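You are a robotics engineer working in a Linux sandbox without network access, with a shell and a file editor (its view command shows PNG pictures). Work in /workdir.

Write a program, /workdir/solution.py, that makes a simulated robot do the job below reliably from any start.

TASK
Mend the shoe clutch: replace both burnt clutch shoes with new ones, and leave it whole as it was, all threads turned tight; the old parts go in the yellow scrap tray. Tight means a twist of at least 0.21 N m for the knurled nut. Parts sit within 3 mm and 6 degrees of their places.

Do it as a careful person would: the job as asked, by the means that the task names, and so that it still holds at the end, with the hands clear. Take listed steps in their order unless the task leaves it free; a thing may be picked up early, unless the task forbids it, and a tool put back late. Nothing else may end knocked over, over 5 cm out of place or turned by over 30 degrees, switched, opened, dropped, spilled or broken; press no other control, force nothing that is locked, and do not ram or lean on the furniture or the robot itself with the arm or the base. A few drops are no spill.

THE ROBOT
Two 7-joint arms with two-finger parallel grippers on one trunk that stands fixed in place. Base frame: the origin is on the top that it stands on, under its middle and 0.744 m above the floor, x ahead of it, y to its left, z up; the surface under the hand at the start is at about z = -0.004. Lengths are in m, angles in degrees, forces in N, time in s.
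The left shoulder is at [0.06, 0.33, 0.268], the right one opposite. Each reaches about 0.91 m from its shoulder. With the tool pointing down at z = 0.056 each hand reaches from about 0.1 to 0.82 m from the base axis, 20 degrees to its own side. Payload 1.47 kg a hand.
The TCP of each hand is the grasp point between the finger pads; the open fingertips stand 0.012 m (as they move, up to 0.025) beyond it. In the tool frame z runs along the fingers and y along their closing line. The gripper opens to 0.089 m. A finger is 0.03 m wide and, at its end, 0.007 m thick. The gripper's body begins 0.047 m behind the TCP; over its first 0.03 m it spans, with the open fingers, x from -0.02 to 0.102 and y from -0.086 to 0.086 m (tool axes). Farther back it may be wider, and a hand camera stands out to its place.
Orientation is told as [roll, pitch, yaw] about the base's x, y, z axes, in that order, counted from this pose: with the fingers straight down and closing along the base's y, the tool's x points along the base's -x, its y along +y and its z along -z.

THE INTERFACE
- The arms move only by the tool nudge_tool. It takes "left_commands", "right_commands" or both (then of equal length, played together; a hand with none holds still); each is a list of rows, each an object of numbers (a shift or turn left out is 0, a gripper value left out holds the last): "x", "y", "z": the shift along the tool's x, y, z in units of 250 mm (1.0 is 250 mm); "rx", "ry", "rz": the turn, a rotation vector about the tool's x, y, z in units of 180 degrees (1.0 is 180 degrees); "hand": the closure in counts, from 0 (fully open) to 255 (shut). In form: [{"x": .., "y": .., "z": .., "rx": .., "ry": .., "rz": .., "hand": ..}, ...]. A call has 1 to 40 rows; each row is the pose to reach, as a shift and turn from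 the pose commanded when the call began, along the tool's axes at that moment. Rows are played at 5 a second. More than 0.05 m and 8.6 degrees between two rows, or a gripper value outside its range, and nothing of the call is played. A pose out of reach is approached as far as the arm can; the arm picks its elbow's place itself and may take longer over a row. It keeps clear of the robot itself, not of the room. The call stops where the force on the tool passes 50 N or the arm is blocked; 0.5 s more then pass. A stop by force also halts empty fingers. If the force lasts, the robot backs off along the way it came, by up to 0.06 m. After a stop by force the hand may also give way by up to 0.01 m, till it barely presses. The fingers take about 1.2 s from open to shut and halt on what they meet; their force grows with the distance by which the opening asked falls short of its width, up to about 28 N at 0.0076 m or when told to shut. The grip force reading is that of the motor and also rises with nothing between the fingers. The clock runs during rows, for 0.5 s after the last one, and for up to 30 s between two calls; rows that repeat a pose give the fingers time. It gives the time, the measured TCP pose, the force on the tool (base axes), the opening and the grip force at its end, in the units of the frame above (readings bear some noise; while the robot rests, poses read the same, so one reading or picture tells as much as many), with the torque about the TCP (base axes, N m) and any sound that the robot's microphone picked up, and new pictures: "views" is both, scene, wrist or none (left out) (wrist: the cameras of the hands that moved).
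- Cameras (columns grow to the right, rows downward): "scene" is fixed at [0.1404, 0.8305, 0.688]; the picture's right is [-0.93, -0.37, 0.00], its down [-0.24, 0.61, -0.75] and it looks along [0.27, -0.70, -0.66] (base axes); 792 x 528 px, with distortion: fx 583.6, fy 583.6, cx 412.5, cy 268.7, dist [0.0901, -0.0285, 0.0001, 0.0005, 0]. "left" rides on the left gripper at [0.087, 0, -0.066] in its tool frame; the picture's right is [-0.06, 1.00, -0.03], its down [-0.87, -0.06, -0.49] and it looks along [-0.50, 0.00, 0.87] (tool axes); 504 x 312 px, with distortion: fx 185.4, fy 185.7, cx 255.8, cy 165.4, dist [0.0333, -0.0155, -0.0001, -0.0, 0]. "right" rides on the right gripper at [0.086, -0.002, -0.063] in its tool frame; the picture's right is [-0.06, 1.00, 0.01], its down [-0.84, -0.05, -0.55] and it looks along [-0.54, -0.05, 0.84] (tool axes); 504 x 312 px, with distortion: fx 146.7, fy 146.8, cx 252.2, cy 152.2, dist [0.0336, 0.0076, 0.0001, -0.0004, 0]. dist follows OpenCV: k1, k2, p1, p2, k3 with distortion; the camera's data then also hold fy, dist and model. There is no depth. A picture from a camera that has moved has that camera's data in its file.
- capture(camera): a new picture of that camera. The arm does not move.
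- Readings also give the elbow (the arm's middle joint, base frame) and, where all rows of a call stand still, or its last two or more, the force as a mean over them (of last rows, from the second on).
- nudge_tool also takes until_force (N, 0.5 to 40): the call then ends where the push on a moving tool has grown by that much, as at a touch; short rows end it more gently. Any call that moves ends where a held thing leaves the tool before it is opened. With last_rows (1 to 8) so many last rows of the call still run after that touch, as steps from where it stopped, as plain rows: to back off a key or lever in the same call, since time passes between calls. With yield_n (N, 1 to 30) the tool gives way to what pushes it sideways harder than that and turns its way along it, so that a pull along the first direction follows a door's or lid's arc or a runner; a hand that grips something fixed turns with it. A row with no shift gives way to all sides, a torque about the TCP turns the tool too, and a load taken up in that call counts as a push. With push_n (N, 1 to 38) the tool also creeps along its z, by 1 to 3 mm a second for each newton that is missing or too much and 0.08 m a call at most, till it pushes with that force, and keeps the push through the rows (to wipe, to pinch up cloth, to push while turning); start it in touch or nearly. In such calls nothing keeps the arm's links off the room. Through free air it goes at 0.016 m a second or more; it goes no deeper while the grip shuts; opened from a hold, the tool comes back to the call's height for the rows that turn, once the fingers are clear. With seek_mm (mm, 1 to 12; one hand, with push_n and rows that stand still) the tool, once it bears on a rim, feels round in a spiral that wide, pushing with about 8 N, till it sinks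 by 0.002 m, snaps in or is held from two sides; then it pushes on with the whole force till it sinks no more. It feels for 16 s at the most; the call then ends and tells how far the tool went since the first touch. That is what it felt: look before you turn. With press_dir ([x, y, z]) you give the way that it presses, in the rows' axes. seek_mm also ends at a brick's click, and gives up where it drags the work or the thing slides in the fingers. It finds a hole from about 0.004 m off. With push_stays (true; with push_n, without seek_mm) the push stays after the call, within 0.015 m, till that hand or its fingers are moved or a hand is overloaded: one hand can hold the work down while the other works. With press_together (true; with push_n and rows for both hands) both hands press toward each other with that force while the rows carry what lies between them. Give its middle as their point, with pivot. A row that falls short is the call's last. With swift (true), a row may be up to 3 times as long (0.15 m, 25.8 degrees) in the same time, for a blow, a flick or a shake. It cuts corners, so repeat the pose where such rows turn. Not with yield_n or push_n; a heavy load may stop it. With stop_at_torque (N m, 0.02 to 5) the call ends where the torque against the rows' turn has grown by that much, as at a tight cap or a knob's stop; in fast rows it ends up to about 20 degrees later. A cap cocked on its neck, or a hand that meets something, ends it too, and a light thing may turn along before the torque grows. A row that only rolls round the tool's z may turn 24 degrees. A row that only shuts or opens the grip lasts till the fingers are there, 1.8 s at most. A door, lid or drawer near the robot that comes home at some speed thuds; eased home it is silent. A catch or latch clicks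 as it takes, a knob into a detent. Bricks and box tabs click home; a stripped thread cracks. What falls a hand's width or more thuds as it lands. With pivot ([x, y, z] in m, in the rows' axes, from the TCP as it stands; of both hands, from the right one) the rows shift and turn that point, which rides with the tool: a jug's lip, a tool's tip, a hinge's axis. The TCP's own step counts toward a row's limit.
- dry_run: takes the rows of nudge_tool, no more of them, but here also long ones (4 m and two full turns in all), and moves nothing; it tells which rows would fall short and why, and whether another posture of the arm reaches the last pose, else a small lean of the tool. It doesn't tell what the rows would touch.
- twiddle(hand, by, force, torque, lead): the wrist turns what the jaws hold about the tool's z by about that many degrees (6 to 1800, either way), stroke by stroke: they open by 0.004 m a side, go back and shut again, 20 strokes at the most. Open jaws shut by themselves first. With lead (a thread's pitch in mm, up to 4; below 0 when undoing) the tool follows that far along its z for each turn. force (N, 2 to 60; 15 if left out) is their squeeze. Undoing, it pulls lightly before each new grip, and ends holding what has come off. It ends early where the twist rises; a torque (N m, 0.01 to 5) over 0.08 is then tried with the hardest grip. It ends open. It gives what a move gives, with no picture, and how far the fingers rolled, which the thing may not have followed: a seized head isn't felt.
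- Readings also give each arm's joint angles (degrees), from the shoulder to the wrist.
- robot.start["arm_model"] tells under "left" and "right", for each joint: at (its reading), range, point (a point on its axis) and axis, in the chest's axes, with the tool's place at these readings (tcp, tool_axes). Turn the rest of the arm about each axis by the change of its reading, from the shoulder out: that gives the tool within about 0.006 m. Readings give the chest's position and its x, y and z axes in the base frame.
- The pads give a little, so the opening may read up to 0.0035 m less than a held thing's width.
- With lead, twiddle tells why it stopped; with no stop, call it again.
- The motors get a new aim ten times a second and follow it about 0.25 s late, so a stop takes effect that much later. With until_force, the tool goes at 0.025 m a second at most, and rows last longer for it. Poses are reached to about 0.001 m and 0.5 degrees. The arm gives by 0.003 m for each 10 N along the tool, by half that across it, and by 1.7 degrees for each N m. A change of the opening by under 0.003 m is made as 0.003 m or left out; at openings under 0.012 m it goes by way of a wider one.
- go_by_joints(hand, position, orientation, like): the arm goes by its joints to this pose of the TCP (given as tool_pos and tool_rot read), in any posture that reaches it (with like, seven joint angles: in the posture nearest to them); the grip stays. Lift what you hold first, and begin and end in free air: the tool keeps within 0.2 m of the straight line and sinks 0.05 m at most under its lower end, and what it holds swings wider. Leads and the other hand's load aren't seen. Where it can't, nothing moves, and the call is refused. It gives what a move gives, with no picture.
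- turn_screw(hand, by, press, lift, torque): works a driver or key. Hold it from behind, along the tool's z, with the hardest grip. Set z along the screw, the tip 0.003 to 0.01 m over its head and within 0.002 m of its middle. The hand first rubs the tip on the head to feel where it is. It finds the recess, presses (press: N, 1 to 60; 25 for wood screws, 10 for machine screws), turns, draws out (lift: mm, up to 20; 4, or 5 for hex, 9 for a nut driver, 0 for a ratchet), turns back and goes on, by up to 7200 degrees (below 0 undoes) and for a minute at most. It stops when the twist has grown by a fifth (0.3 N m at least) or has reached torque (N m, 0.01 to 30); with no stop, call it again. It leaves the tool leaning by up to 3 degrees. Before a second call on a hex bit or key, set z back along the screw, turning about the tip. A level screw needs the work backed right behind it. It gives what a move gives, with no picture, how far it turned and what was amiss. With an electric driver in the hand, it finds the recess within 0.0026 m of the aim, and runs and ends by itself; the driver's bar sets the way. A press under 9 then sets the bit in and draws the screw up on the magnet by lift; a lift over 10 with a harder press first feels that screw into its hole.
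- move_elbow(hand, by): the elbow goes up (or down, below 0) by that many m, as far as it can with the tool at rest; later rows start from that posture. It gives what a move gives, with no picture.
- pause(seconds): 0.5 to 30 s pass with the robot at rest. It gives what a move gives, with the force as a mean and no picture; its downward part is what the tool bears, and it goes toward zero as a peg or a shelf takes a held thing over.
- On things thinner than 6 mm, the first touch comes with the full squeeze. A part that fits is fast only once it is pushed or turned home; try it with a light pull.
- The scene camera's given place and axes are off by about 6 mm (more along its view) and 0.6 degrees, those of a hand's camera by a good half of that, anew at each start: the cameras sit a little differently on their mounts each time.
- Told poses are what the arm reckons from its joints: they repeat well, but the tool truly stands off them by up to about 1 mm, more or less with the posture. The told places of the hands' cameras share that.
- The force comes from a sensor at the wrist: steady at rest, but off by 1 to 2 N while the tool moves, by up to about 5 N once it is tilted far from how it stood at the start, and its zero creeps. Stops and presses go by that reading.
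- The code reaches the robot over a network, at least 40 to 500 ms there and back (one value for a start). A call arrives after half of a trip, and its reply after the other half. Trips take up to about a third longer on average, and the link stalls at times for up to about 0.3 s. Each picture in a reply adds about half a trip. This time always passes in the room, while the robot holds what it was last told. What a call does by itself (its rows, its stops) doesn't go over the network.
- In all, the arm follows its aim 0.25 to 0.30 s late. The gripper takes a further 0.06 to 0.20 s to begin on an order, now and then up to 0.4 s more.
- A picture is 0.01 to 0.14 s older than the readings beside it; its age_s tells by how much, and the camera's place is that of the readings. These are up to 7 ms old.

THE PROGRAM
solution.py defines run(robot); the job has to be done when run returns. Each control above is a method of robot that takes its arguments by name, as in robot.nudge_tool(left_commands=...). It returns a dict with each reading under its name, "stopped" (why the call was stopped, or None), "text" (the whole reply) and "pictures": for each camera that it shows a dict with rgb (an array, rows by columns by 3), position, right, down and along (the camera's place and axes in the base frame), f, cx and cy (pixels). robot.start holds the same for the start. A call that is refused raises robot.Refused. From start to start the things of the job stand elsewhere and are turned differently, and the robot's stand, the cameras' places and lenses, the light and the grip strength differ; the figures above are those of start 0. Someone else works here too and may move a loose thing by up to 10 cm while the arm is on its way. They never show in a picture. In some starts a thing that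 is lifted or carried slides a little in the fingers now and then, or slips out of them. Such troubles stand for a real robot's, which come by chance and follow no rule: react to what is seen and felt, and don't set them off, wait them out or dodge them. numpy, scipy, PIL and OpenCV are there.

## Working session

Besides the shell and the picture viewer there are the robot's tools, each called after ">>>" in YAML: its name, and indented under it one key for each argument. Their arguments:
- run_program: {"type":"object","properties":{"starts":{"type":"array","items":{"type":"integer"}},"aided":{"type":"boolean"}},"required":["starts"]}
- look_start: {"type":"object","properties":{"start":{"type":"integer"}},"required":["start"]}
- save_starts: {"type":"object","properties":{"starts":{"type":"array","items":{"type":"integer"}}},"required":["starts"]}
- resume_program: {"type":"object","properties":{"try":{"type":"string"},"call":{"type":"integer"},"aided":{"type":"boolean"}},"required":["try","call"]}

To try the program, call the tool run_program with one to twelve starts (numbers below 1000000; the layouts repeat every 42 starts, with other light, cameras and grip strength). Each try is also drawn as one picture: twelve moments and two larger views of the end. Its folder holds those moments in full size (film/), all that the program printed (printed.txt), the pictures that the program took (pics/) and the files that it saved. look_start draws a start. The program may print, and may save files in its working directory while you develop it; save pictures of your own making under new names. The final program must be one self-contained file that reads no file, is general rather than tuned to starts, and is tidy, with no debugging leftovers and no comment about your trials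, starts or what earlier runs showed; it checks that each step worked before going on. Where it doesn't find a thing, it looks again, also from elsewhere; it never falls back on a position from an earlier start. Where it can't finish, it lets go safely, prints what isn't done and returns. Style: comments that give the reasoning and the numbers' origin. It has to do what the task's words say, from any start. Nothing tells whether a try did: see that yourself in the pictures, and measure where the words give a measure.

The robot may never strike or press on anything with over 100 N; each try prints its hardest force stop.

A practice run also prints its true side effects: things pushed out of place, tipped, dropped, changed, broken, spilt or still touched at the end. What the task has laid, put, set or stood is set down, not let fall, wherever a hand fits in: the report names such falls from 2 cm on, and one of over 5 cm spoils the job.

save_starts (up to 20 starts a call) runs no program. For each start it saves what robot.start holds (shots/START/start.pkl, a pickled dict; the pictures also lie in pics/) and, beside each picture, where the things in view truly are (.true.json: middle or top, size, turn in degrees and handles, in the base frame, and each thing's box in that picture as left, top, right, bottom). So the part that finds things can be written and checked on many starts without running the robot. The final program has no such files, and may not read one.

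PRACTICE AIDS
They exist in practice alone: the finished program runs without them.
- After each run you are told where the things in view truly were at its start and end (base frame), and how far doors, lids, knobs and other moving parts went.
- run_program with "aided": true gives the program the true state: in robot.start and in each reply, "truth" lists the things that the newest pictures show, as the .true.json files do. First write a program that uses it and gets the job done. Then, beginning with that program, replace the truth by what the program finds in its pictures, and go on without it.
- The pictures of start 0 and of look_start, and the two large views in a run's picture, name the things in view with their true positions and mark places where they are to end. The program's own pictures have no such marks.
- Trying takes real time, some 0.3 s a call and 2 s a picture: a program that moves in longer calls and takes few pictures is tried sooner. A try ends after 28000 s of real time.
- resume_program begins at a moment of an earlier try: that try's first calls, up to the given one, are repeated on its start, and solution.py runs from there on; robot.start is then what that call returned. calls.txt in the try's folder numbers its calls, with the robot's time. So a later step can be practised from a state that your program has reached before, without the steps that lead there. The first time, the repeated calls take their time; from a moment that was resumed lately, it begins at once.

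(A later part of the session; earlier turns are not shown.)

```bash
cd /workdir; cat dev/src/00_head.py dev/src/10_shapes.py
```

```text
"""Mend the shoe clutch: swap its two burnt shoes for new ones and build it up again.

The clutch is a stack on an upright shaft, in the order of the leaflet: three shoes on
pins, a side plate, a drum and a knurled nut. The robot takes the stack apart, lays the
burnt shoes in the scrap tray, fits the new ones and puts everything back. Each move is
done by the arm that has more room for it.

Every thing is found by matching a model of its edges to the pictures. Every way of an
arm is checked against these models before it is taken, and the last stretch toward any
contact is felt. A part is looked for afresh before each grip, and measured in the fingers
before it is fitted, since things may be moved and may slide.

Lengths are in mm, angles in degrees, forces in N; poses are 4 x 4 matrices.
"""
import copy
import functools
import itertools
from collections import namedtuple

import cv2
import numpy as np
from numpy.linalg import inv, norm
from scipy.sparse.csgraph import dijkstra
from scipy.spatial.distance import cdist
from scipy.spatial.transform import Rotation


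class Trouble(Exception):
    """A step that did not work, even after looking and trying again."""


class Slip(Trouble):
    """The jaws have lost what they held."""


# ----------------------------------------------------------------------------- geometry

DOWN = np.diag([-1.0, 1.0, -1.0, 1.0])  # the tool's axes at roll = pitch = yaw = 0


def wrap(angle, period=360):
    return (angle + period / 2) % period - period / 2


def turn(axis, angle):
    """Rotation matrices about axis 0, 1 or 2, for one angle or an array of them."""
    angle = np.radians(angle)
    i, j = (axis + 1) % 3, (axis + 2) % 3
    matrix = np.zeros(np.shape(angle) + (3, 3))
    matrix[..., axis, axis] = 1
    matrix[..., i, i] = matrix[..., j, j] = np.cos(angle)
    matrix[..., j, i] = np.sin(angle)
    matrix[..., i, j] = -np.sin(angle)
    return matrix


def frame(x=0.0, y=0.0, z=0.0, yaw=0.0, pitch=0.0, roll=0.0):
    pose = np.eye(4)
    pose[:3, :3] = turn(2, yaw) @ turn(1, pitch) @ turn(0, roll)
    pose[:3, 3] = x, y, z
    return pose


def change(six):
    """The pose given by a shift and a rotation vector."""
    pose = frame(*six[:3])
    pose[:3, :3] = cv2.Rodrigues(np.radians(np.asarray(six[3:], float)))[0]
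    return pose


def nudged(pose, six):
    """A pose shifted, and turned about its own origin, along the base's axes; or many such."""
    six = np.asarray(six, float)
    poses = np.tile(pose, six.shape[:-1] + (1, 1))
    poses[..., :3, :3] = Rotation.from_rotvec(six[..., 3:], degrees=True).as_matrix() @ pose[:3, :3]
    poses[..., :3, 3] += six[..., :3]
    return poses


def difference(a, b):
    """Shift and rotation vector that lead from pose a to pose b, in a's axes."""
    step = inv(a) @ b
    return np.r_[step[:3, 3], Rotation.from_matrix(step[:3, :3]).as_rotvec(degrees=True)]


def apply(pose, points):
    """Carry points (n x 3) along with a pose, or with each of a stack of poses."""
    return points @ np.swapaxes(pose[..., :3, :3], -1, -2) + pose[..., None, :3, 3]


def raised(pose, height):
    return frame(z=height) @ pose


def heading(pose):
    return np.degrees(np.arctan2(pose[1, 0], pose[0, 0]))


def tilt(pose):
    return np.degrees(np.arccos(np.clip(pose[2, 2], -1, 1)))


def levelled(pose):
    return frame(*pose[:3, 3], heading(pose))


def apart(a, b):
    """Level distance between two poses."""
    return norm(a[:2, 3] - b[:2, 3])


def alike(a, b, distance, angle):
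    six = difference(a, b)
    return norm(six[:3]) < distance and norm(six[3:]) < angle


def polar(radius, angle, z=0.0):
    return np.array([radius * np.cos(np.radians(angle)), radius * np.sin(np.radians(angle)), z])


def both_ways(limit, step):
    return np.arange(-limit, limit + step / 2, step)


def unit(vectors):
    return vectors / np.maximum(norm(vectors, axis=-1, keepdims=True), 1e-9)


# ------------------------------------------------------------------------------- shapes

class Solid:
    """A prism between two heights, over a rectangle (half sides) grown by a radius.

    It may be bored out, cut down to a sector (half angle) and set at a pose of its own.
    """

    def __init__(self, low, high, radius=0, half=(0, 0), bore=0, sector=0, at=np.eye(4)):
        self.low, self.high, self.radius, self.half = low, high, radius, half
        self.bore, self.sector, self.at, self.inward = bore, sector, at, inv(at)

    def _distance(self, points):
        x, y, z = points[..., 0], np.abs(points[..., 1]), points[..., 2]
        dx, dy = np.abs(x) - self.half[0], y - self.half[1]
        core = np.hypot(np.maximum(dx, 0), np.maximum(dy, 0)) + np.minimum(np.maximum(dx, dy), 0)
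        side = core - self.radius
        if self.bore:
            side = np.maximum(side, self.bore - core)
        if self.sector:
            cos, sin, _ = polar(1, self.sector)
            side = np.maximum(side, y * cos - x * sin)
        up = np.maximum(self.low - z, z - self.high)
        inside = np.minimum(np.maximum(side, up), 0)
        return np.hypot(np.maximum(side, 0), np.maximum(up, 0)) + inside

    def distance(self, points):
        """Distance of points from the surface, below 0 inside."""
        return self._distance(apply(self.inward, points))

    def hides(self, points, eye):
        """Which points lie behind this solid: their rays are sampled inside its bounding box."""
        points = apply(self.inward, points)
        rays = apply(self.inward, eye[None]) - points
        wide, deep = self.half[0] + self.radius, self.half[1] + self.radius
        box = np.array([[[-wide, -deep, self.low]], [[wide, deep, self.high]]])
        cuts = (box - points) / np.where(rays == 0, 1e-9, rays)
        enter, leave = cuts.min(0).max(1).clip(0, 1), cuts.max(0).min(1).clip(0, 1)
        hit = leave > enter + 1e-4
        if hit.any():
            steps = np.linspace(enter[hit], leave[hit], 14)[1:-1, :, None]
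            hit[hit] = (self._distance(points[hit] + steps * rays[hit]) < -0.3).any(0)
        return hit

    def flanks(self, eye):
        """The two lines along which a round solid turns out of sight."""
        x, y, _ = apply(self.inward, eye[None])[0]
        toward = np.degrees(np.arctan2(y, x))
        aside = np.degrees(np.arccos(self.radius / max(np.hypot(x, y), self.radius)))
        ends = [[polar(self.radius, angle, z) for z in (self.low, self.high)]
                for angle in (toward - aside, toward + aside)]
        return np.vstack([line(*apply(self.at, np.array(pair))) for pair in ends])


def line(a, b, step=2.0):
    """A straight edge as rows of a point and a direction, short of its blurred corners."""
    a, b = np.asarray(a, float), np.asarray(b, float)
    along = unit(b - a)
    points = np.linspace(a + 1.5 * along, b - 1.5 * along, max(2, int(norm(b - a) / step)))
    return np.hstack([points, np.tile(along, (len(points), 1))])


def arc(radius, z, start=0, end=360, centre=(0, 0, 0), step=2.0):
    """A level round edge as rows of a point and a direction."""
    count = max(2, int(np.radians(abs(end - start)) * radius / step))
    angles = start + (end - start) * (np.arange(count) + 0.5) / count
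    return np.array([np.r_[polar(radius, a, z) + centre, polar(1, a + 90)] for a in angles])


def outline(corners, step=2.0):
    return np.vstack([line(corners[i - 1], corners[i], step) for i in range(len(corners))])


def rectangle(x, y, z):
    return np.array([[x, y, z], [-x, y, z], [-x, -y, z], [x, -y, z]], float)


def rounded_rectangle(x, y, radius, z):
    centres, edges = rectangle(x, y, 0), []
    for i, centre in enumerate(centres):
        out = polar(radius, 90 * i, z)
        edges += [arc(radius, z, 90 * i, 90 * i + 90, centre, 4),
                  line(centres[i - 1] + out, centre + out, 4)]
    return np.vstack(edges)


class Shape:
    """What a thing fills (solids and round rods) and the edges that a picture shows of it.

    It looks the same again when it is turned by its period.
    """

    def __init__(self, solids=(), rods=(), edges=(), period=360):
        self.solids, self.rods, self.period = [*solids, *rods], rods, period
        self.edges = np.vstack([np.empty((0, 6)), *edges])
        self.radius = norm(self.edges[:, :2], axis=1).max(initial=0)

    def distance(self, pose, points):
        local = apply(inv(pose), points)
        return np.min([solid.distance(local) for solid in self.solids], axis=0)

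    def hides(self, pose, points, eye):
        local = apply(inv(pose), np.vstack([points, eye]))
        return np.any([solid.hides(local[:-1], local[-1]) for solid in self.solids], axis=0)


class Balls:
    """A rough shape: rows of (x, y, z, radius) in the base frame, whatever the pose."""

    def __init__(self, balls):
        self.centres, self.radii = balls[:, :3], balls[:, 3]

    def distance(self, pose, points):
        gaps = cdist(points.reshape(-1, 3), self.centres) - self.radii
        return gaps.min(1, initial=np.inf).reshape(points.shape[:-1])

    def hides(self, pose, points, eye):
        along = unit(points - eye) @ (self.centres - eye).T
        aside = ((self.centres - eye) ** 2).sum(1) - along ** 2
        before = (along > 0) & (along < norm(points - eye, axis=1)[:, None])
        return (before & (aside < self.radii ** 2)).any(1)


# The sizes below are those of the parts, as measured with the jaws and the hand camera.
# Each shape has its origin under its middle, at the height of its foot.
PIN_CIRCLE = 38.5                  # radius on which all six pins stand
PIVOT_PIN, STOP_PIN = -40, 30      # angles of a shoe's tall and short pin from its middle
SHOE_MIDDLE = 35                   # from the shaft to the middle of a seated shoe
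SLOTS = (0, 120, 240)              # angles of the three shoes on the hub
HUB_TOP, PIVOT_TOP, SHAFT_TOP = 34, 60.5, 96
PLATE_SEAT, DRUM_SEAT, NUT_SEAT = 54, 35.7, 83.3
PITCH, THREAD = 1.25, 7.7          # rise of the nut in one turn, and till it comes off
TRAY_FLOOR, TRAY_RIM = 4, 28


def shoe_shape(lining):
    """A ring sector with two holes, and a lining that reaches out to that radius."""
    inner, outer, end, lined, top = 26, 49, 52, 35, 20
    axis, edges = np.array([-SHOE_MIDDLE, 0, 0]), []

    def point(radius, angle, z):
        return polar(radius, angle, z) + axis

    for z in (0, top):
        edges += [arc(4.3, z, centre=point(PIN_CIRCLE, angle, 0), step=1.7)
                  for angle in (PIVOT_PIN, STOP_PIN)]
        edges += [arc(inner, z, 3 - end, end - 3, axis), arc(lining, z, -30, 30, axis)]
        for side in (1, -1):
            edges += [line(point(inner, side * end, z), point(outer, side * end, z)),
                      arc(outer, z, side * (lined + 3), side * (end - 2), axis)]
    edges += [line(point(radius, angle, 0), point(radius, angle, top))
              for radius in (inner, outer) for angle in (end, -end)]
    if lining > outer + 3:  # only a thick lining stands apart from the shoe's own rim
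        edges.append(arc(outer, top, -lined, lined, axis))
    return Shape([Solid(0, top, outer, bore=inner, sector=end, at=frame(*axis)),
                  Solid(0, top, lining, bore=outer - 3, sector=lined, at=frame(*axis))],
                 edges=edges)


def hub_shape():
    """The disc with the shaft, and a tall and a short pin for each shoe."""
    rods = [Solid(HUB_TOP, 70, 7.5), Solid(70, SHAFT_TOP, 6.25)]
    edges = [arc(51.8, HUB_TOP, step=4), arc(5.8, SHAFT_TOP)]
    for slot, (angle, top) in itertools.product(SLOTS, ((PIVOT_PIN, PIVOT_TOP), (STOP_PIN, 48))):
        centre = polar(PIN_CIRCLE, slot + angle)
        rods.append(Solid(HUB_TOP, top, 3.7, at=frame(*centre)))
        edges.append(arc(2.5, top, centre=centre))
    return Shape([Solid(HUB_TOP - 6, HUB_TOP, 52), Solid(11, HUB_TOP, 25)], rods, edges, 120)


def base_shape():
    """The square green plate with its four hexagon bolts."""
    bolts = [outline([corner + polar(5.75, 30 + 60 * i) for i in range(6)])
             for corner in rectangle(55, 55, 15.7)]
    heads = [Solid(0, 15.7, 5, at=frame(*corner)) for corner in rectangle(55, 55, 0)]
    return Shape([Solid(0, 11.2, half=(65, 65))] + heads,
                 edges=[outline(rectangle(64.9, 64.9, z), 4) for z in (0, 11.2)] + bolts, period=180)


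def leaflet_shape():
    """A board that leans back from the front edge of its flat foot."""
    board = frame(y=-96.5, roll=-30)
    face = apply(board, np.array([[210, 0, 2], [-210, 0, 2], [-210, 0, 306], [210, 0, 306]]))
    return Shape([Solid(0, 306, half=(210, 2), at=board @ frame(y=2)), Solid(0, 3, half=(210, 96))],
                 edges=[outline(face, 8), outline(rectangle(210, 96, 3), 8)])


NEW_SHOE, BURNT_SHOE = SHOES = shoe_shape(54), shoe_shape(51)
HUB, BASE, LEAFLET = hub_shape(), base_shape(), leaflet_shape()
PLATE = Shape([Solid(0, 3, 47.5)], [Solid(3, 12.5, 17)],
              [arc(47.5, 2.9, step=3), arc(16.9, 12.3, step=3), arc(8.5, 12.3)]
              + [arc(4.5, 2.9, centre=polar(PIN_CIRCLE, slot + PIVOT_PIN), step=1.2)
                 for slot in SLOTS], period=120)
DRUM = Shape([], [Solid(0, 33.9, 57.9), Solid(33.9, 47.6, 16)],
             [arc(57.7, 33.9, step=4), arc(57.9, 0.5, step=6), arc(15.8, 47.6, step=3)]
             + [arc(11.05, 33.9, centre=polar(39, 60 * i), step=3) for i in range(6)], period=60)
NUT = Shape([], [Solid(0, 12.8, 14.6)], [arc(14.1, 13), arc(14.5, 0.7), arc(6.2, 13, step=1.5)], 1)
TRAY = Shape([Solid(0, TRAY_FLOOR, 12, (63, 48)), Solid(0, TRAY_RIM, 12, (63, 48), bore=7)],
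             edges=[rounded_rectangle(63, 48, 12, z) for z in (1, TRAY_RIM)], period=180)
SMALL = (BASE, HUB, NEW_SHOE, BURNT_SHOE, PLATE, DRUM, NUT, TRAY)

# The ways in which a shoe may come to lie when it has fallen. Stood on the edge of its back, it
# topples onto its foot from 62 degrees down.
LIES = FLAT, UPSIDE_DOWN, ON_BACK = frame(), frame(z=20, roll=180), frame(-10, 0, 18, pitch=90)
TOPPLING = frame(x=19, pitch=50) @ frame(x=-19)

OPEN = 88.9  # the jaws' full opening


def fingertips(gap):
    """How far the tips stand beyond the TCP: 12 mm when open, and they swing on 55 mm links."""
    return 12 + np.sqrt(55 ** 2 - (gap / 2 - 9) ** 2) - np.sqrt(55 ** 2 - (OPEN / 2 - 9) ** 2)


@functools.lru_cache(maxsize=None)
def hand_shape(gap):
    """The hand in its tool frame; its edges are those of the pads that face the camera."""
    tip, wide = fingertips(gap) - 1.5, 14.8  # the tips are rounded, so they look a little short
    solids, edges = [Solid(-200, -90, 25, (15, 30)), Solid(-90, -47, half=(20, 45))], []
    for side in (1, -1):
        face, back = side * gap / 2, side * (gap / 2 + 7.5)
        for low, high, half in ((42, 0, (wide, 3.75)), (50, 10, (12, 8)), (100, 42, (20, 22))):
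            solids.append(Solid(tip - low, tip - high, half=half, at=frame(y=face + side * half[1])))
        edges += [line((x, y, tip - length), (x, y, tip))
                  for x, y, length in ((wide, face, 28), (-wide, face, 28), (wide, back, 16))]
        edges += [line((wide - 3, face, tip), (3 - wide, face, tip)),
                  line((wide, face + side, tip), (wide, back - side, tip), 1)]
    return Shape(solids, edges=edges)


class Thing:
    """A shape at the pose where it was last seen or left; seated if it is part of the clutch."""

    def __init__(self, name, shape, pose=np.eye(4), seated=False):
        self.name, self.shape, self.pose, self.seated = name, shape, pose, seated

    def seen_at(self, pose):
        """Take a new pose: of the turns that look alike, the one nearest to the last known."""
        turned = heading(inv(self.pose) @ pose)
        self.pose = pose @ frame(yaw=wrap(turned, self.shape.period) - turned)

    def distance(self, points):
        return self.shape.distance(self.pose, points)
```

```bash
cd /workdir; cat dev/src/20_vision.py
```

```text
# ------------------------------------------------------------------------------- vision

def told_camera(picture):
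    """The camera's pose as its picture tells it: x to the right, y down, z along the view."""
    pose = frame(*np.asarray(picture["position"]) * 1000)
    axes = np.array([picture["right"], picture["down"], picture["along"]]).T
    pose[:3, :3] = Rotation.from_matrix(axes).as_matrix()
    return pose


def sample(image, pixels, how=cv2.INTER_LINEAR):
    """The image's values at a two-dimensional array of pixel places; 0 outside."""
    return cv2.remap(image, pixels.astype(np.float32), None, how)


def edge_field(image, floor):
    """Each pixel's edge as (cos, sin) of twice its normal's angle, 0 where the image is flat.

    Twice the angle makes light-to-dark and dark-to-light alike, and all steps well over the
    floor count alike, so a match depends on neither the light nor the background.
    """
    dx, dy = cv2.Scharr(image, -1, 1, 0) / 32, cv2.Scharr(image, -1, 0, 1) / 32
    xx, yy, xy = (dx * dx).sum(2), (dy * dy).sum(2), (dx * dy).sum(2)
    return np.dstack([xx - yy, 2 * xy]) / (xx + yy + np.float32(floor ** 2))[..., None]


def doubled(normals):
    x, y = normals[..., 0], normals[..., 1]
    return np.stack([x * x - y * y, 2 * x * y], -1)


class Shot:
    """A picture with its camera, and the parts of the robot that stood in its view."""

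    def __init__(self, picture, robot_parts, arm=None):
        self.data, self.told, self.robot_parts = picture, told_camera(picture), robot_parts
        self.arm, self.hand = arm, arm and arm.hand()
        self.image = cv2.GaussianBlur(np.asarray(picture["rgb"], np.float32), (0, 0), 0.6)
        # Most of a picture is flat, so its lower slopes tell its grain.
        slopes = norm(cv2.Scharr(self.image, -1, 1, 0) / 32, axis=2)
        self.grain = max(0.8, float(np.percentile(slopes[self.image.max(2) < 250], 40)))
        self.mask = np.ones(self.image.shape[:2], np.float32)  # 0 where edges do not count

    @property
    def camera(self):
        return self.told @ self.arm.camera_error if self.arm else self.told

    def field(self):
        return edge_field(self.image, 2.5 * self.grain)

    def blind_to_shoes(self, things):
        """The same picture without the shoes among these things, lest one pass for another."""
        blind = copy.copy(self)
        blind.mask = self.mask.copy()
        for shoe in (thing for thing in things if thing.shape in SHOES):
            edges, _ = self.edges(shoe.shape, shoe.pose, things)
            for u, v in self.project(apply(shoe.pose, edges[:, :3])):
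                cv2.circle(blind.mask, (round(u), round(v)), 2, 0, cv2.FILLED)
        blind.field = self.field * blind.mask[..., None]
        return blind

    def project(self, points):
        """Pixel places of points; those far out of view land far outside the picture."""
        x, y, z = np.moveaxis(apply(inv(self.camera), points), -1, 0)
        z = np.maximum(z, np.hypot(x, y) / 2.4 + 1e-6)  # the lens model holds no farther out
        x, y = x / z, y / z
        k1, k2, p1, p2, k3 = self.data.get("dist", np.zeros(5))
        r = x * x + y * y
        limit = np.minimum(r, 1.6 * (self.image.shape[1] / 2 / self.data["f"]) ** 2)
        gain = 1 + limit * (k1 + limit * (k2 + limit * k3))
        u = x * gain + 2 * p1 * x * y + p2 * (r + 2 * x * x)
        v = y * gain + 2 * p2 * x * y + p1 * (r + 2 * y * y)
        fx, fy = self.data["f"], self.data.get("fy", self.data["f"])
        return np.stack([fx * u + self.data["cx"], fy * v + self.data["cy"]], -1)

    def sees(self, points, things, but=None):
        """Which points are in the picture and hidden by neither the things nor the robot."""
        pixels = self.project(points)
        seen = ((pixels > 3) & (pixels < np.array(self.image.shape[1::-1]) - 4)).all(1)
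        for thing in [*things, *(part for part in self.robot_parts if part.shape is not but)]:
            if seen.any():
                seen[seen] = ~thing.shape.hides(thing.pose, points[seen], self.camera[:3, 3])
        return seen

    def edges(self, shape, pose, others):
        """The edges of a shape that show, and their share of those that face the camera."""
        eye = (inv(pose) @ self.camera)[:3, 3]
        edges = np.vstack([shape.edges] + [rod.flanks(eye) for rod in shape.rods])
        end_on = np.abs((unit(eye - edges[:, :3]) * edges[:, 3:]).sum(1)) > 0.93
        edges = edges[~end_on & ~shape.hides(np.eye(4), edges[:, :3], eye)]
        seen = self.sees(apply(pose, edges[:, :3]), others, but=shape)
        return edges[seen], seen.sum() / max(len(seen), 1)

    def trace(self, edges, pose):
        """Pixel places and normals of edges, at one pose or at a stack of poses."""
        pixels = self.project(apply(pose, edges[:, :3]))
        along = unit(self.project(apply(pose, edges[:, :3] + 0.1 * edges[:, 3:])) - pixels)
        return pixels, np.stack([along[..., 1], -along[..., 0]], -1)

    def agreement(self, edges, poses, blur=0.0):
        """How well edges lie on the picture's at each pose: near 0 by chance, at most 1."""
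        if len(edges) < 8:
            return np.zeros(len(poses))
        field = cv2.GaussianBlur(self.field, (0, 0), blur) if blur else self.field
        pixels, normals = self.trace(edges, np.asarray(poses))
        return (sample(field, pixels) * doubled(normals)).sum(2).mean(1)

    def match(self, edges, pose, width):
        """For each edge point the picture's edge nearby: its place, its normal and a weight."""
        pixels, normals = self.trace(edges, pose)
        offsets = np.arange(-width - 1, width + 1.01, 0.25)
        across = pixels[:, None] + offsets[:, None] * normals[:, None]
        along = (normals[:, ::-1] * [-1, 1])[:, None]
        profile = sum(sample(self.image, across + a * along, cv2.INTER_CUBIC)
                      for a in (-0.8, 0, 0.8)) / 3
        slope, offsets = norm(profile[:, 4:] - profile[:, :-4], axis=2), offsets[3:-3]
        before, here, after = slope[:, :-2], slope[:, 1:-1], slope[:, 2:]
        peaks = np.where((here >= before) & (here > after), here, 0)
        best = (np.sqrt(peaks) * np.exp(-0.5 * (offsets / width) ** 2)).argmax(1)
        at = np.arange(len(best)), best
        bend = np.minimum(before[at] - 2 * here[at] + after[at], -1e-6)
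        offset = offsets[best] + np.clip(0.125 * (before[at] - after[at]) / bend, -0.2, 0.2)
        weight = np.sqrt(np.clip((peaks[at] / self.grain - 1.8) / 8, 0, 1))
        return pixels + offset[:, None] * normals, normals, weight

    def colour(self, points, things=()):
        """The middle colour of those points that show, as logarithms, or None."""
        points = points[self.sees(points, things)]
        if len(points) < 3:
            return None
        return np.log(np.median(sample(self.image, self.project(points)[None])[0], axis=0) + 4)


# A shape as one picture shows it: place gives its pose from some unknowns; others may hide it.
View = namedtuple("View", "shot shape place others")


def scan(views, *values):
    """Of all combinations of values for the unknowns, the one that suits the pictures best."""
    trials = np.array(list(itertools.product(*values)), float)
    score = np.zeros(len(trials))
    for shot, shape, place, others in views:
        edges, share = shot.edges(shape, place(np.zeros(len(values))), others)
        score += share * shot.agreement(edges, [place(trial) for trial in trials], blur=1.2)
    return trials[score.argmax()] * score.any()


def sweep(shots, shape, pose, others, shifts, lifts, yaws):
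    """The pose on a grid round a rough guess that suits the pictures best."""
    views = [View(shot, shape, lambda values: pose @ frame(*values), others) for shot in shots]
    return pose @ frame(*scan(views, shifts, shifts, lifts, yaws))


def fit(views, spread, widths=(4, 2.5, 1.5), first=0):
    """Find the unknowns that lay the shapes' edges on the pictures' edges.

    spread tells how far each unknown may lie from 0. The search for edges begins at the first
    guess and narrows through the widths (pixels), and stray edges count less and less.
    """
    spread = np.asarray(spread, float)
    unknowns = first + np.zeros(len(spread))
    for width in widths:
        matches = []
        for shot, shape, place, others in views:
            edges, _ = shot.edges(shape, place(unknowns), others)
            if len(edges):
                matches.append((shot, place, edges[:, :3],
                                *shot.match(edges, place(unknowns), width)))
        if not matches:
            break

        def misses(values):
            return np.concatenate([
                weight * ((shot.project(apply(place(values), points)) - found) * normals).sum(1)
                for shot, place, points, found, normals, weight in matches])

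        miss = misses(unknowns)
        slopes = np.stack([(misses(unknowns + 0.01 * one) - miss) / 0.01
                           for one in np.eye(len(spread))], 1)
        step = np.zeros(len(spread))
        for scale in width * np.array([1, 0.6, 0.4, 0.3, 0.25, 0.25]):
            trust = 1 / (1 + ((miss + slopes @ step) / scale) ** 2)
            step = np.linalg.solve(slopes.T @ (slopes * trust[:, None]) + np.diag(spread ** -2),
                                   -slopes.T @ (trust * miss) - unknowns / spread ** 2)
        unknowns = unknowns + step
    return unknowns


# How far a first guess may be off: shifts and turns.
LYING = (6, 6, 0.3, 0.02, 0.02, 8)
ROCKING = (6, 6, 0.3, 8, 8, 8)
LEVEL = (6, 6, 6, 0.02, 0.02, 8)
LEANING = (6, 6, 8, 14, 14, 8)
GRIPPED = (1, 0.3, 1.5, 0.5, 3, 3)  # in the tool's axes: the pads allow little across them
BOLTED = (1.5, 1.5, 0.3, 0.02, 0.02, 0.7)
CAMERA_SPREAD = (3.5, 3.5, 4, 0.35, 0.35, 0.35)


def refine(shots, shape, pose, others, spread=LYING, widths=(4, 2.5, 1.5)):
    """The pose near a first guess at which a shape fits the pictures best."""
    place = functools.partial(nudged, pose)
    return place(fit([View(shot, shape, place, others) for shot in shots], spread, widths))


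def tumble(shots, shape, pose, others):
    """The same for a rough guess at a shape that leans any way: random trials close in on it."""
    chance = np.random.default_rng(0)
    middle, scatter = np.zeros(6), np.diag(LEANING) ** 2
    for blur in (3, 2.5, 2, 1.5, 1.2, 1):
        trials, score = chance.multivariate_normal(middle, scatter, 400), 0
        for shot in shots:
            edges, share = shot.edges(shape, nudged(pose, middle), others)
            score = score + share * shot.agreement(edges[::2], nudged(pose, trials), blur)
        best = trials[np.argsort(-score)[:25]]
        middle, scatter = best.mean(0), 1.3 * np.cov(best.T)
    return nudged(pose, middle)


def evidence(shots, shape, pose, others):
    """How surely the pictures show a shape at a pose; less so where most of it is hidden."""
    score = seen = 0
    for shot in shots:
        edges, share = shot.edges(shape, pose, others)
        score, seen = score + share ** 2 * shot.agreement(edges, [pose])[0], seen + share ** 2
    return score / max(seen, 0.45 * np.sqrt(len(shots)))


def search(shots, shape, pose, others, reach, cell, count):
    """The likeliest poses of a shape that is shifted by up to reach from a pose, and turned.

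    Each picture is redrawn as a map at the heights of the shape's upper level edges. There
    those edges have their true form wherever the shape lies, so one correlation for each yaw
    tries all places.
    """
    centre = pose[:3, 3]
    xs, ys = (middle + np.arange(-reach - shape.radius, reach + shape.radius, cell)
              for middle in centre[:2])
    grid = np.stack([*np.meshgrid(xs, ys), np.full((len(ys), len(xs)), centre[2])], -1)
    upper = np.hstack([part @ pose[:3, :3].T for part in np.hsplit(shape.edges, 2)])
    upper = upper[(upper[:, 2] > upper[:, 2].min() + 2) & (np.abs(upper[:, 5]) < 0.7)]
    layers = []
    for storey in np.unique(upper[:, 2] // 7):
        edges = upper[upper[:, 2] // 7 == storey]
        level = edges[:, 2].mean()
        field, views = np.zeros(grid.shape[:2] + (2,), np.float32), np.float32(1)
        coarse = grid[2::5, 2::5] + [0, 0, level]
        for shot in shots:
            pixels = shot.project(grid + [0, 0, level])
            shown = shot.sees(coarse.reshape(-1, 3), others).reshape(coarse.shape[:2])
            inside = cv2.resize(np.float32(shown), grid.shape[1::-1])
            inside *= sample(np.ones_like(shot.mask), pixels)
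            scale = norm(np.gradient(pixels, axis=0), axis=2)[inside > 0]  # pixels to a cell
            if scale.size:
                scale = float(np.median(scale))
                image = sample(cv2.GaussianBlur(shot.image, (0, 0), 0.4 * scale), pixels)
                inside = cv2.erode(inside, np.ones((5, 5)))[..., None]
                counts = inside * sample(shot.mask, pixels)[..., None]
                field += edge_field(image, 3 * shot.grain * scale) * counts
                views = views + inside
        layers.append((cv2.GaussianBlur(field / np.sqrt(views), (0, 0), 0.8), edges))
    half = int(norm(upper[:, :2], axis=1).max() / cell) + 2
    best, best_yaw = np.full(grid.shape[:2], -np.inf, np.float32), np.zeros(grid.shape[:2])
    for yaw in np.arange(0, shape.period, np.degrees(1.5 * cell / shape.radius)):
        score = 0
        for field, edges in layers:
            cells = np.round(edges[:, :3] @ turn(2, yaw).T / cell).astype(int) + half
            pattern = np.zeros((2 * half + 1, 2 * half + 1, 2), np.float32)
            np.add.at(pattern, (cells[:, 1], cells[:, 0]),
                      doubled(edges[:, 3:] @ turn(2, yaw + 90).T))
            score = score + sum(
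                cv2.filter2D(field[..., i], -1, pattern[..., i], borderType=cv2.BORDER_CONSTANT)
                for i in (0, 1))
        best_yaw[score > best] = yaw
        best = np.maximum(best, score)
    rows, columns = np.nonzero(best >= cv2.dilate(best, np.ones((7, 7))))
    order = np.argsort(-best[rows, columns])[:count]
    return [nudged(pose, [*grid[r, c] - centre, 0, 0, best_yaw[r, c]])
            for r, c in zip(rows[order], columns[order])]


def rank(shots, shape, guesses, others, **how):
    """The guesses refined, as (evidence, pose), the surest first."""
    poses = [refine(shots, shape, guess, others, **how) for guess in guesses]
    return sorted(((evidence(shots, shape, pose, others), pose) for pose in poses),
                  key=lambda pair: -pair[0])
```

```bash
cd /workdir; cat dev/src/30_arm.py
```

```text
# --------------------------------------------------------------------------------- arms

# The arm's build, read off robot.start["arm_model"]: the joints turn about z, y, z, y, z, y, z
# in turn, and these vectors lead from the shoulder to the elbow, the wrist and the TCP.
UPPER_ARM, FOREARM, HAND = np.array([[52.5, 0, 293], [-77.5, 0, 342.5], [-76, 0, 246.8]])
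# Within these angles the elbow stays up and the wrist unflipped, so that a straight move of
# the joints leads from any such posture to any other without folding the arm onto itself.
EASY_LOW, EASY_HIGH = np.array([[-175, -80, -80, 0, -100, -5, -175],
                                [175, 118, 80, 181, 100, 150, 175]])
COLUMN = 74         # how far the robot's own guard keeps the hand from a shoulder's upright axis
MARGIN = 12         # free room wanted round everything on the way between two places
GIVE = 0.15         # mm that the arm yields to a newton across the tool

# Balls (x, y, z, radius) over the right arm's housings; the left arm is its mirror image.
SHOULDER_BALLS = np.array([[0, 75, 0, 58], [0, 70, 95, 58], [0, 0, 100, 58], [0, 0, 200, 66]])
FOREARM_BALLS = np.array([[0, 0, 0, 56], [0, -70, 0, 56], [-77, -65, 0, 56], [-77, 0, 0, 56],
                          [-77, 0, 70, 50], [-77, 0, 140, 50], [-77, -10, 205, 50],
                          [-77, -35, 275, 52]])
WRIST_BALLS = np.array([[0, 0, 0, 48], [0, -50, 0, 46], [-10, 0, -45, 50]])

# The camera mast between the arms: foot, neck, bracket and the pole that leans back.
MAST = Thing("mast", Shape([Solid(-15, 55, 52), Solid(55, 125, 38),
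                            Solid(100, 135, 28, (55, 0), at=frame(x=-32)),
                            Solid(0, 800, 20, at=frame(x=-22, z=120, pitch=-12))]))


@functools.lru_cache(maxsize=None)
def hand_balls(gap):
    """Balls (x, y, z, radius) that cover the hand: the first ten the fingers, then the rest."""
    tip, half = fingertips(gap), gap / 2
    finger = [(x, half + 3.5, tip - 4.5, 4.5) for x in (-11, 0, 11)]
    finger += [(x, half + 7, tip - 20, 8) for x in (-8, 8)]
    knuckle = [(0, half + 9, tip - 40, 15), (0, half + 24, tip - 62, 18),
               (0, half / 2 + 28, -70, 20), (0, 14, -108, 42)]
    mirrored = [(x, side * y, z, r) for x, y, z, r in finger + knuckle for side in (1, -1)]
    camera = [(90, 0, -70, 26), (60, 0, -105, 22), (-42, 0, -95, 24)]
    return np.array(mirrored + camera + [(0, 0, z, 48) for z in (-150, -190, -230, -270)])


class Arm:
    """One arm: its readings, its kinematics and its calls to the robot."""

    def __init__(self, robot, side):
        self.robot, self.side = robot, side
        model = robot.start["arm_model"][side]
        self.shoulder = (np.array(robot.start["chest position"]) + model["point"][0]) * 1000
        self.signs = np.where(np.arange(7) % 2, 1, np.sign(model["axis"][0][2]))
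        self.low, self.high = np.clip(np.array(model["range"], float).T, EASY_LOW, EASY_HIGH)
        x, y, z = self.shoulder
        foot = [Solid(-15, z + 55, COLUMN), Solid(-15, 3, half=(88, 66), at=frame(x=-15))]
        self.column = Thing("column", Shape(foot), frame(x, y))
        self.core = Thing("arm", Shape([Solid(z, z + 330, 80)]), frame(x, y))  # never quite free
        self.camera_error = np.eye(4)    # from the camera's told pose to its true one
        self.held = self.in_hand = None  # the thing in the jaws, and its pose in the tool frame
        self.asked = OPEN                # the opening that the jaws were last asked for
        self.asides = []                 # postures in which it can wait for the other arm
        self.read(robot.start)

    def read(self, reply, aim=None):
        """Take in the readings after a call that was to end at the pose aim."""
        def value(name):
            return np.array(reply[f"{self.side}_{name}"], float)

        self.tool = frame(*value("tool_pos") * 1000, *value("tool_rot")[::-1]) @ DOWN
        self.joints, self.gap = value("joint angles"), round(float(value("finger_gap")) * 1000, 1)
        self.force = value("wrist_force")
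        self.twist = -value("torque") @ self.tool[:3, 2]  # what the hand exerts round its axis
        self.stopped = reply.get("stopped")
        # Rows count from the commanded pose, which a stop or a row out of reach sets back.
        self.aim = self.tool if aim is None or self.stopped or not alike(aim, self.tool, 5, 3) else aim
        if self.held:
            self.held.pose = self.tool @ self.in_hand
            if self.gap < self.asked + 1.2 or "left the tool" in str(self.stopped):
                lost, self.held = self.held, None
                raise Slip(f"the {lost.name} slipped out of the fingers")

    def carry(self, thing, in_hand):
        self.held, self.in_hand = thing, in_hand
        thing.pose, thing.seated = self.tool @ in_hand, False

    # Kinematics

    def postures(self, pose, last_joint):
        """Joint angles for a tool pose, one row for each angle of the last joint; NaN if none.

        With that joint fixed the wrist's place is known. Its distance from the shoulder gives
        the elbow's angle, its direction joints 5 and 6, and what is left the shoulder's three.
        """
        last = last_joint * self.signs[6]
        wrist = pose[:3, :3] @ turn(2, -last - 180)
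        reach = (pose[:3, 3] - self.shoulder) @ wrist - HAND  # shoulder to wrist, wrist's axes
        upper, fore = norm(UPPER_ARM), norm(FOREARM)
        found = []
        with np.errstate(invalid="ignore"):
            bend = np.arccos(((reach ** 2).sum(1) - upper ** 2 - fore ** 2) / (2 * upper * fore))
            q4 = np.degrees(bend + np.arcsin(UPPER_ARM[0] / upper) - np.arcsin(FOREARM[0] / fore))
            same = turn(1, -q4) @ UPPER_ARM + FOREARM  # the same reach in the forearm's axes
            swing = np.arccos(same[:, 2] / np.hypot(reach[:, 0], reach[:, 2]))
            for flip in (1, -1):
                q6 = np.degrees(flip * swing - np.arctan2(reach[:, 0], reach[:, 2]))
                x, y, _ = np.einsum("nij,nj->in", turn(1, q6), reach)
                q5 = np.degrees(np.arctan2(0, same[:, 0]) - np.arctan2(y, x))
                rest = wrist @ turn(1, -q6) @ turn(2, -q5) @ turn(1, -q4)
                over = np.where(rest[:, 2, 0] > 0, -1, 1)  # the way that keeps joint 3 within 90
                shoulder = np.degrees([np.arctan2(over * rest[:, 1, 2], over * rest[:, 0, 2]),
                                       over * np.arccos(rest[:, 2, 2]),
                                       np.arctan2(over * rest[:, 2, 1], -over * rest[:, 2, 0])])
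                found.append(np.stack([*shoulder, q4, wrap(q5), wrap(q6), last], 1))
        return np.where(np.abs(found[0][:, 4:5]) < np.abs(found[1][:, 4:5]), *found) * self.signs

    def strain(self, joints):
        """How awkward postures are: elbow swung aside or joints near their ends (inf beyond)."""
        room = np.nan_to_num(np.minimum(joints - self.low, self.high - joints))
        tight = np.clip(np.array([20, 15, 20, 12, 22, 15, 20]) - room, 0, None).sum(-1)
        stretched = np.clip(50 - joints[..., 3], 0, None)  # the elbow is straight at 23 degrees
        cost = 0.5 * np.abs(joints[..., 2]) + 0.3 * np.abs(joints[..., 4]) + 4 * (tight + stretched)
        return np.where((room.min(-1) > 4) & (stretched < 15), cost, np.inf)

    def skeleton(self, joints):
        """The tool's poses, and the balls over the arm from the shoulder to the wrist."""
        q = np.moveaxis(np.asarray(joints) * self.signs, -1, 0)
        shoulder_axes = turn(2, q[0]) @ turn(1, q[1])
        upper_axes = shoulder_axes @ turn(2, q[2])
        fore_axes = upper_axes @ turn(1, q[3])
        wrist_axes = fore_axes @ turn(2, q[4]) @ turn(1, q[5])
        elbow = self.shoulder + upper_axes @ UPPER_ARM
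        wrist = elbow + fore_axes @ FOREARM
        tool = np.zeros(wrist.shape[:-1] + (4, 4))
        tool[..., :3, :3], tool[..., 3, 3] = wrist_axes @ turn(2, q[6] + 180), 1
        tool[..., :3, 3] = wrist + wrist_axes @ HAND
        parts = ((self.shoulder, shoulder_axes, SHOULDER_BALLS), (elbow, fore_axes, FOREARM_BALLS),
                 (wrist, wrist_axes, WRIST_BALLS))
        centres = [joint[..., None, :] + balls[:, :3] * [1, self.signs[0], 1] @ axes.swapaxes(-1, -2)
                   for joint, axes, balls in parts]
        return tool, np.concatenate(centres, -2), np.concatenate([part[2][:, 3] for part in parts])

    def hand(self):
        return Thing("hand", hand_shape(self.gap), self.tool)

    def limbs(self, joints, with_hand=True):
        """The arm in a posture, for the other arm to avoid or for pictures to leave out."""
        tool, centres, radii = self.skeleton(joints)
        hand = hand_balls(round(self.gap))[:None if with_hand else 0]
        balls = np.c_[np.vstack([centres, apply(tool, hand[:, :3])]), np.r_[radii, hand[:, 3] + 10]]
        return Thing("arm", Balls(balls))

    # Calls

    def play(self, rows, gap=None, **options):
        """Play rows, each a shift and turn from the commanded pose, maybe with a new opening."""
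        scaled = np.asarray(rows, float) / [250, 250, 250, 180, 180, 180]
        commands = [dict(zip(("x", "y", "z", "rx", "ry", "rz"), row)) for row in scaled.tolist()]
        if gap is not None:
            self.asked = min(gap, OPEN)
            commands[0]["hand"] = round(255 * (1 - self.asked / OPEN))
        reply = self.robot.nudge_tool(**{f"{self.side}_commands": commands}, **options)
        self.read(reply, None if "push_n" in options else self.aim @ change(rows[-1]))

    def jaws(self, gap):
        """Open or shut the jaws; the further rows give them time and the force as a mean."""
        self.play(np.zeros((3, 6)), gap)

    def glide(self, target):
        """Go straight to a pose through free air, easing in and out so as to end at rest."""
        six = difference(self.aim, target)
        count = int(np.clip(np.ceil(max(norm(six[:3]) / 20, norm(six[3:]) / 5)), 1, 38))
        shares = (1 - np.cos(np.linspace(0, np.pi, count + 1)[1:])) / 2
        self.play([share * six for share in [*shares, 1]])

    def feel(self, target, force, slow=0.0):
        """Go straight toward a pose; tells whether a push of that force ended it early.

        A stop takes 0.25 s, so the last (slow) mm are crept at 7.5 mm/s: a touch there
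        overshoots by 2 mm, or 6 N.
        """
        six = difference(self.aim, target)
        length = max(norm(six[:3]), norm(six[3:]), 0.1)
        left = np.r_[np.arange(0, slow, 1.5), np.arange(slow, length, max(5, length / 16))]
        self.play([six * (1 - way / length) for way in left[left < length][::-1]], until_force=force)
        return bool(self.stopped)

    def rise(self, height, force):
        """Feel the way straight up till the tool is at that height, unless it is there."""
        if height > self.aim[2, 3] + 1:
            self.feel(raised(self.aim, height - self.aim[2, 3]), force)

    def swing(self, joints):
        """Go to a posture by the joints; tells whether the robot took the call."""
        tool = self.skeleton(joints)[0]
        angles = Rotation.from_matrix((tool @ DOWN)[:3, :3]).as_euler("xyz", degrees=True)
        try:
            reply = self.robot.go_by_joints(hand=self.side, position=(tool[:3, 3] / 1000).tolist(),
                                            orientation=angles.tolist(), like=joints.tolist())
        except self.robot.Refused:
            return False
        self.read(reply, tool)
        if self.stopped:
            raise Trouble(f"the {self.side} arm was stopped on its way: {self.stopped}")
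        return True

    def seek(self):
        """Feel round for the hole or pin on whose rim the held thing bears."""
        self.play(np.zeros((3, 6)), push_n=8, seek_mm=3)

    def roll(self, angle, rise, step=22, **options):
        """Rise a little and roll the hand round its axis; the last rows bring it to rest."""
        angles = np.linspace(0, angle, int(np.ceil(abs(angle) / step)) + 1)
        self.play([[0, 0, -rise, 0, 0, part] for part in [*angles, *[angle] * 3]], **options)

    def give_way(self, free_force):
        """Step aside as far as the arm is bent by a level push; tells the step."""
        step = np.r_[GIVE * (self.force - free_force)[:2], 0]
        if norm(step) > 0.4:
            self.glide(frame(*step) @ self.aim)
        return step


Choice = namedtuple("Choice", "cost index postures")


class Room:
    """The free space for one arm, with its jaws at some opening and maybe a load in them."""

    def __init__(self, arm, things, level, gap, load=None):
        self.arm, self.things, self.level, self.load = arm, things, level, load
        self.balls = hand_balls(round(gap))
        if load:  # its points get a radius under 0, since it must touch where it is set down
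            shape, in_hand = load
            points = apply(in_hand, shape.edges[::len(shape.edges) // 40 + 1, :3])
            self.balls = np.vstack([self.balls, np.c_[points, np.full(len(points), -2.5)]])

    def around_hand(self, tools):
        """Room round the hand at each pose: first to the robot's body, then to all else."""
        centres, radii = apply(tools, self.balls[:, :3]), self.balls[:, 3]
        distances = [np.minimum(self.arm.column.distance(centres), MAST.distance(centres)),
                     centres[..., 2] - self.level, *(thing.distance(centres) for thing in self.things)]
        return (np.stack(distances, 1) - radii).min(2)

    def around_arm(self, joints):
        """The same for the links behind the hand, in each posture."""
        _, centres, radii = self.arm.skeleton(joints)
        own, far = MAST.distance(centres), centres[:, -5:]  # only the far links can fold back
        housing = (norm(far[:, :, None] - centres[:, None, :2], axis=3) - radii[:2]).min(2)
        own[:, -5:] = np.min([own[:, -5:], self.arm.column.distance(far) + 12, housing - 12], axis=0)
        distances = [own, centres[..., 2] - self.level - 120,  # well over all small things
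                     *(thing.distance(centres) for thing in self.things if thing.shape not in SMALL)]
        return (np.stack(distances, 1) - radii).min(2)

    def choose(self, options, start=None):
        """The best of the options, with the postures at its poses, or None.

        An option is (cost, poses): the hand is to pass through these poses with its last joint
        at one angle. Tight room, awkward postures and the way from the start add to its cost.
        """
        def crowding(room):
            cost = 4 * np.clip(12 - room[:, 0], 0, None) + 3 * np.clip(20 - room[:, 1:], 0, None).sum(1)
            return np.where(room.min(1) > 1, cost, np.inf)

        if not options:
            return None
        stack = np.array([pose for _, poses in options for pose in poses])
        bounds = np.cumsum([0] + [len(poses) for _, poses in options])[:-1]
        costs = np.maximum.reduceat(crowding(self.around_hand(stack)), bounds)
        costs += [cost for cost, _ in options]
        best, last_joint = Choice(np.inf, None, None), np.arange(-170, 171, 2.0)
        for index in np.argsort(costs, kind="stable"):
            if costs[index] >= best.cost:
                break
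            joints = np.stack([self.arm.postures(pose, last_joint) for pose in options[index][1]], 1)
            total = costs[index] + self.arm.strain(joints).max(1)
            if start is not None:
                total += 0.1 * np.abs(np.nan_to_num(joints[:, 0]) - start).max(1)
            order = [i for i in np.argsort(total)[:24] if total[i] < best.cost]
            if order:
                tight = crowding(self.around_arm(joints[order].reshape(-1, 7)))
                total = total[order] + tight.reshape(len(order), -1).max(1)
                if total.min() < best.cost:
                    best = Choice(total.min(), index, joints[order[total.argmin()]])
        return best if np.isfinite(best.cost) else None

    def around(self, joints):
        return np.hstack([self.around_hand(self.arm.skeleton(joints)[0]), self.around_arm(joints)])

    def _passable(self, a, b, allowed):
        joints = np.linspace(a, b, int(np.abs(b - a).max() / 2) + 3)
        path = self.arm.skeleton(joints)[0][:, :3, 3]
        # go_by_joints refuses ways that stray by 200 mm or sink by 50 mm.
        strays = norm(path - np.linspace(path[0], path[-1], len(path)), axis=1).max() > 160
        sinks = min(path[0, 2], path[-1, 2]) - path[:, 2].min() > 35
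        return not strays and not sinks and (self.around(joints) > allowed).all()

    def route(self, start, goal, seed=0):
        """Postures that lead on to the goal by free straight moves of the joints, or None.

        The stations to choose from lie over both ends and scattered between them. The
        shortest chain is checked leg by leg, and blocked legs are struck out.
        """
        ends = self.around(np.array([start, goal]))
        if ends[1].min() < -3:
            return None
        allowed = np.minimum(ends.min(0) - 2, MARGIN / (1 + seed // 5))  # late tries take less
        if not seed and self._passable(start, goal, allowed):
            return [goal]
        over = [self.arm.postures(raised(self.arm.skeleton(end)[0], height), end[6:])[0]
                for height in (40, 90, 160, 240) for end in (start, goal)]
        stations = np.array([s for s in (start, goal, *over) if np.isfinite(s).all()])
        chance = np.random.default_rng(seed)
        a, b = stations[chance.integers(len(stations), size=(2, 400))]
        scatter = chance.normal(size=(400, 7)) * chance.uniform(0, 25, (400, 1))
        extra = np.vstack([stations[2:], a + chance.random((400, 1)) * (b - a) + scatter])
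        upright = self.arm.skeleton(extra)[0][:, 2, 2] < -0.8  # a load hangs, at 37 degrees at most
        usable = upright & np.isfinite(self.arm.strain(extra)) & (self.around(extra) > allowed).all(1)
        stations = np.vstack([start, goal, extra[usable][:150]])
        legs = np.abs(stations[:, None] - stations)
        legs = legs.max(2) + 0.3 * legs.mean(2) + 45  # a call costs as long as 45 degrees of way
        legs[:, 2:] += 0.3 * self.arm.strain(stations[2:])
        if self.load:  # it is carried low, so as not to fall far if it slips
            legs += self.arm.skeleton(stations)[0][:, 2, 3] - self.level
        legs[0, 1] = legs[1, 0] = 0
        free = set()
        for _ in range(400):
            before = dijkstra(legs, indices=0, return_predecessors=True)[1]
            if before[1] < 0:
                break
            chain = [1]
            while chain[0]:
                chain.insert(0, before[chain[0]])
            for i, j in zip(chain, chain[1:]):
                if (i, j) not in free and not self._passable(stations[i], stations[j], allowed):
                    legs[i, j] = legs[j, i] = 0
                    break
                free.add((i, j))
            else:
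                return list(stations[chain[1:]])
        return None
```

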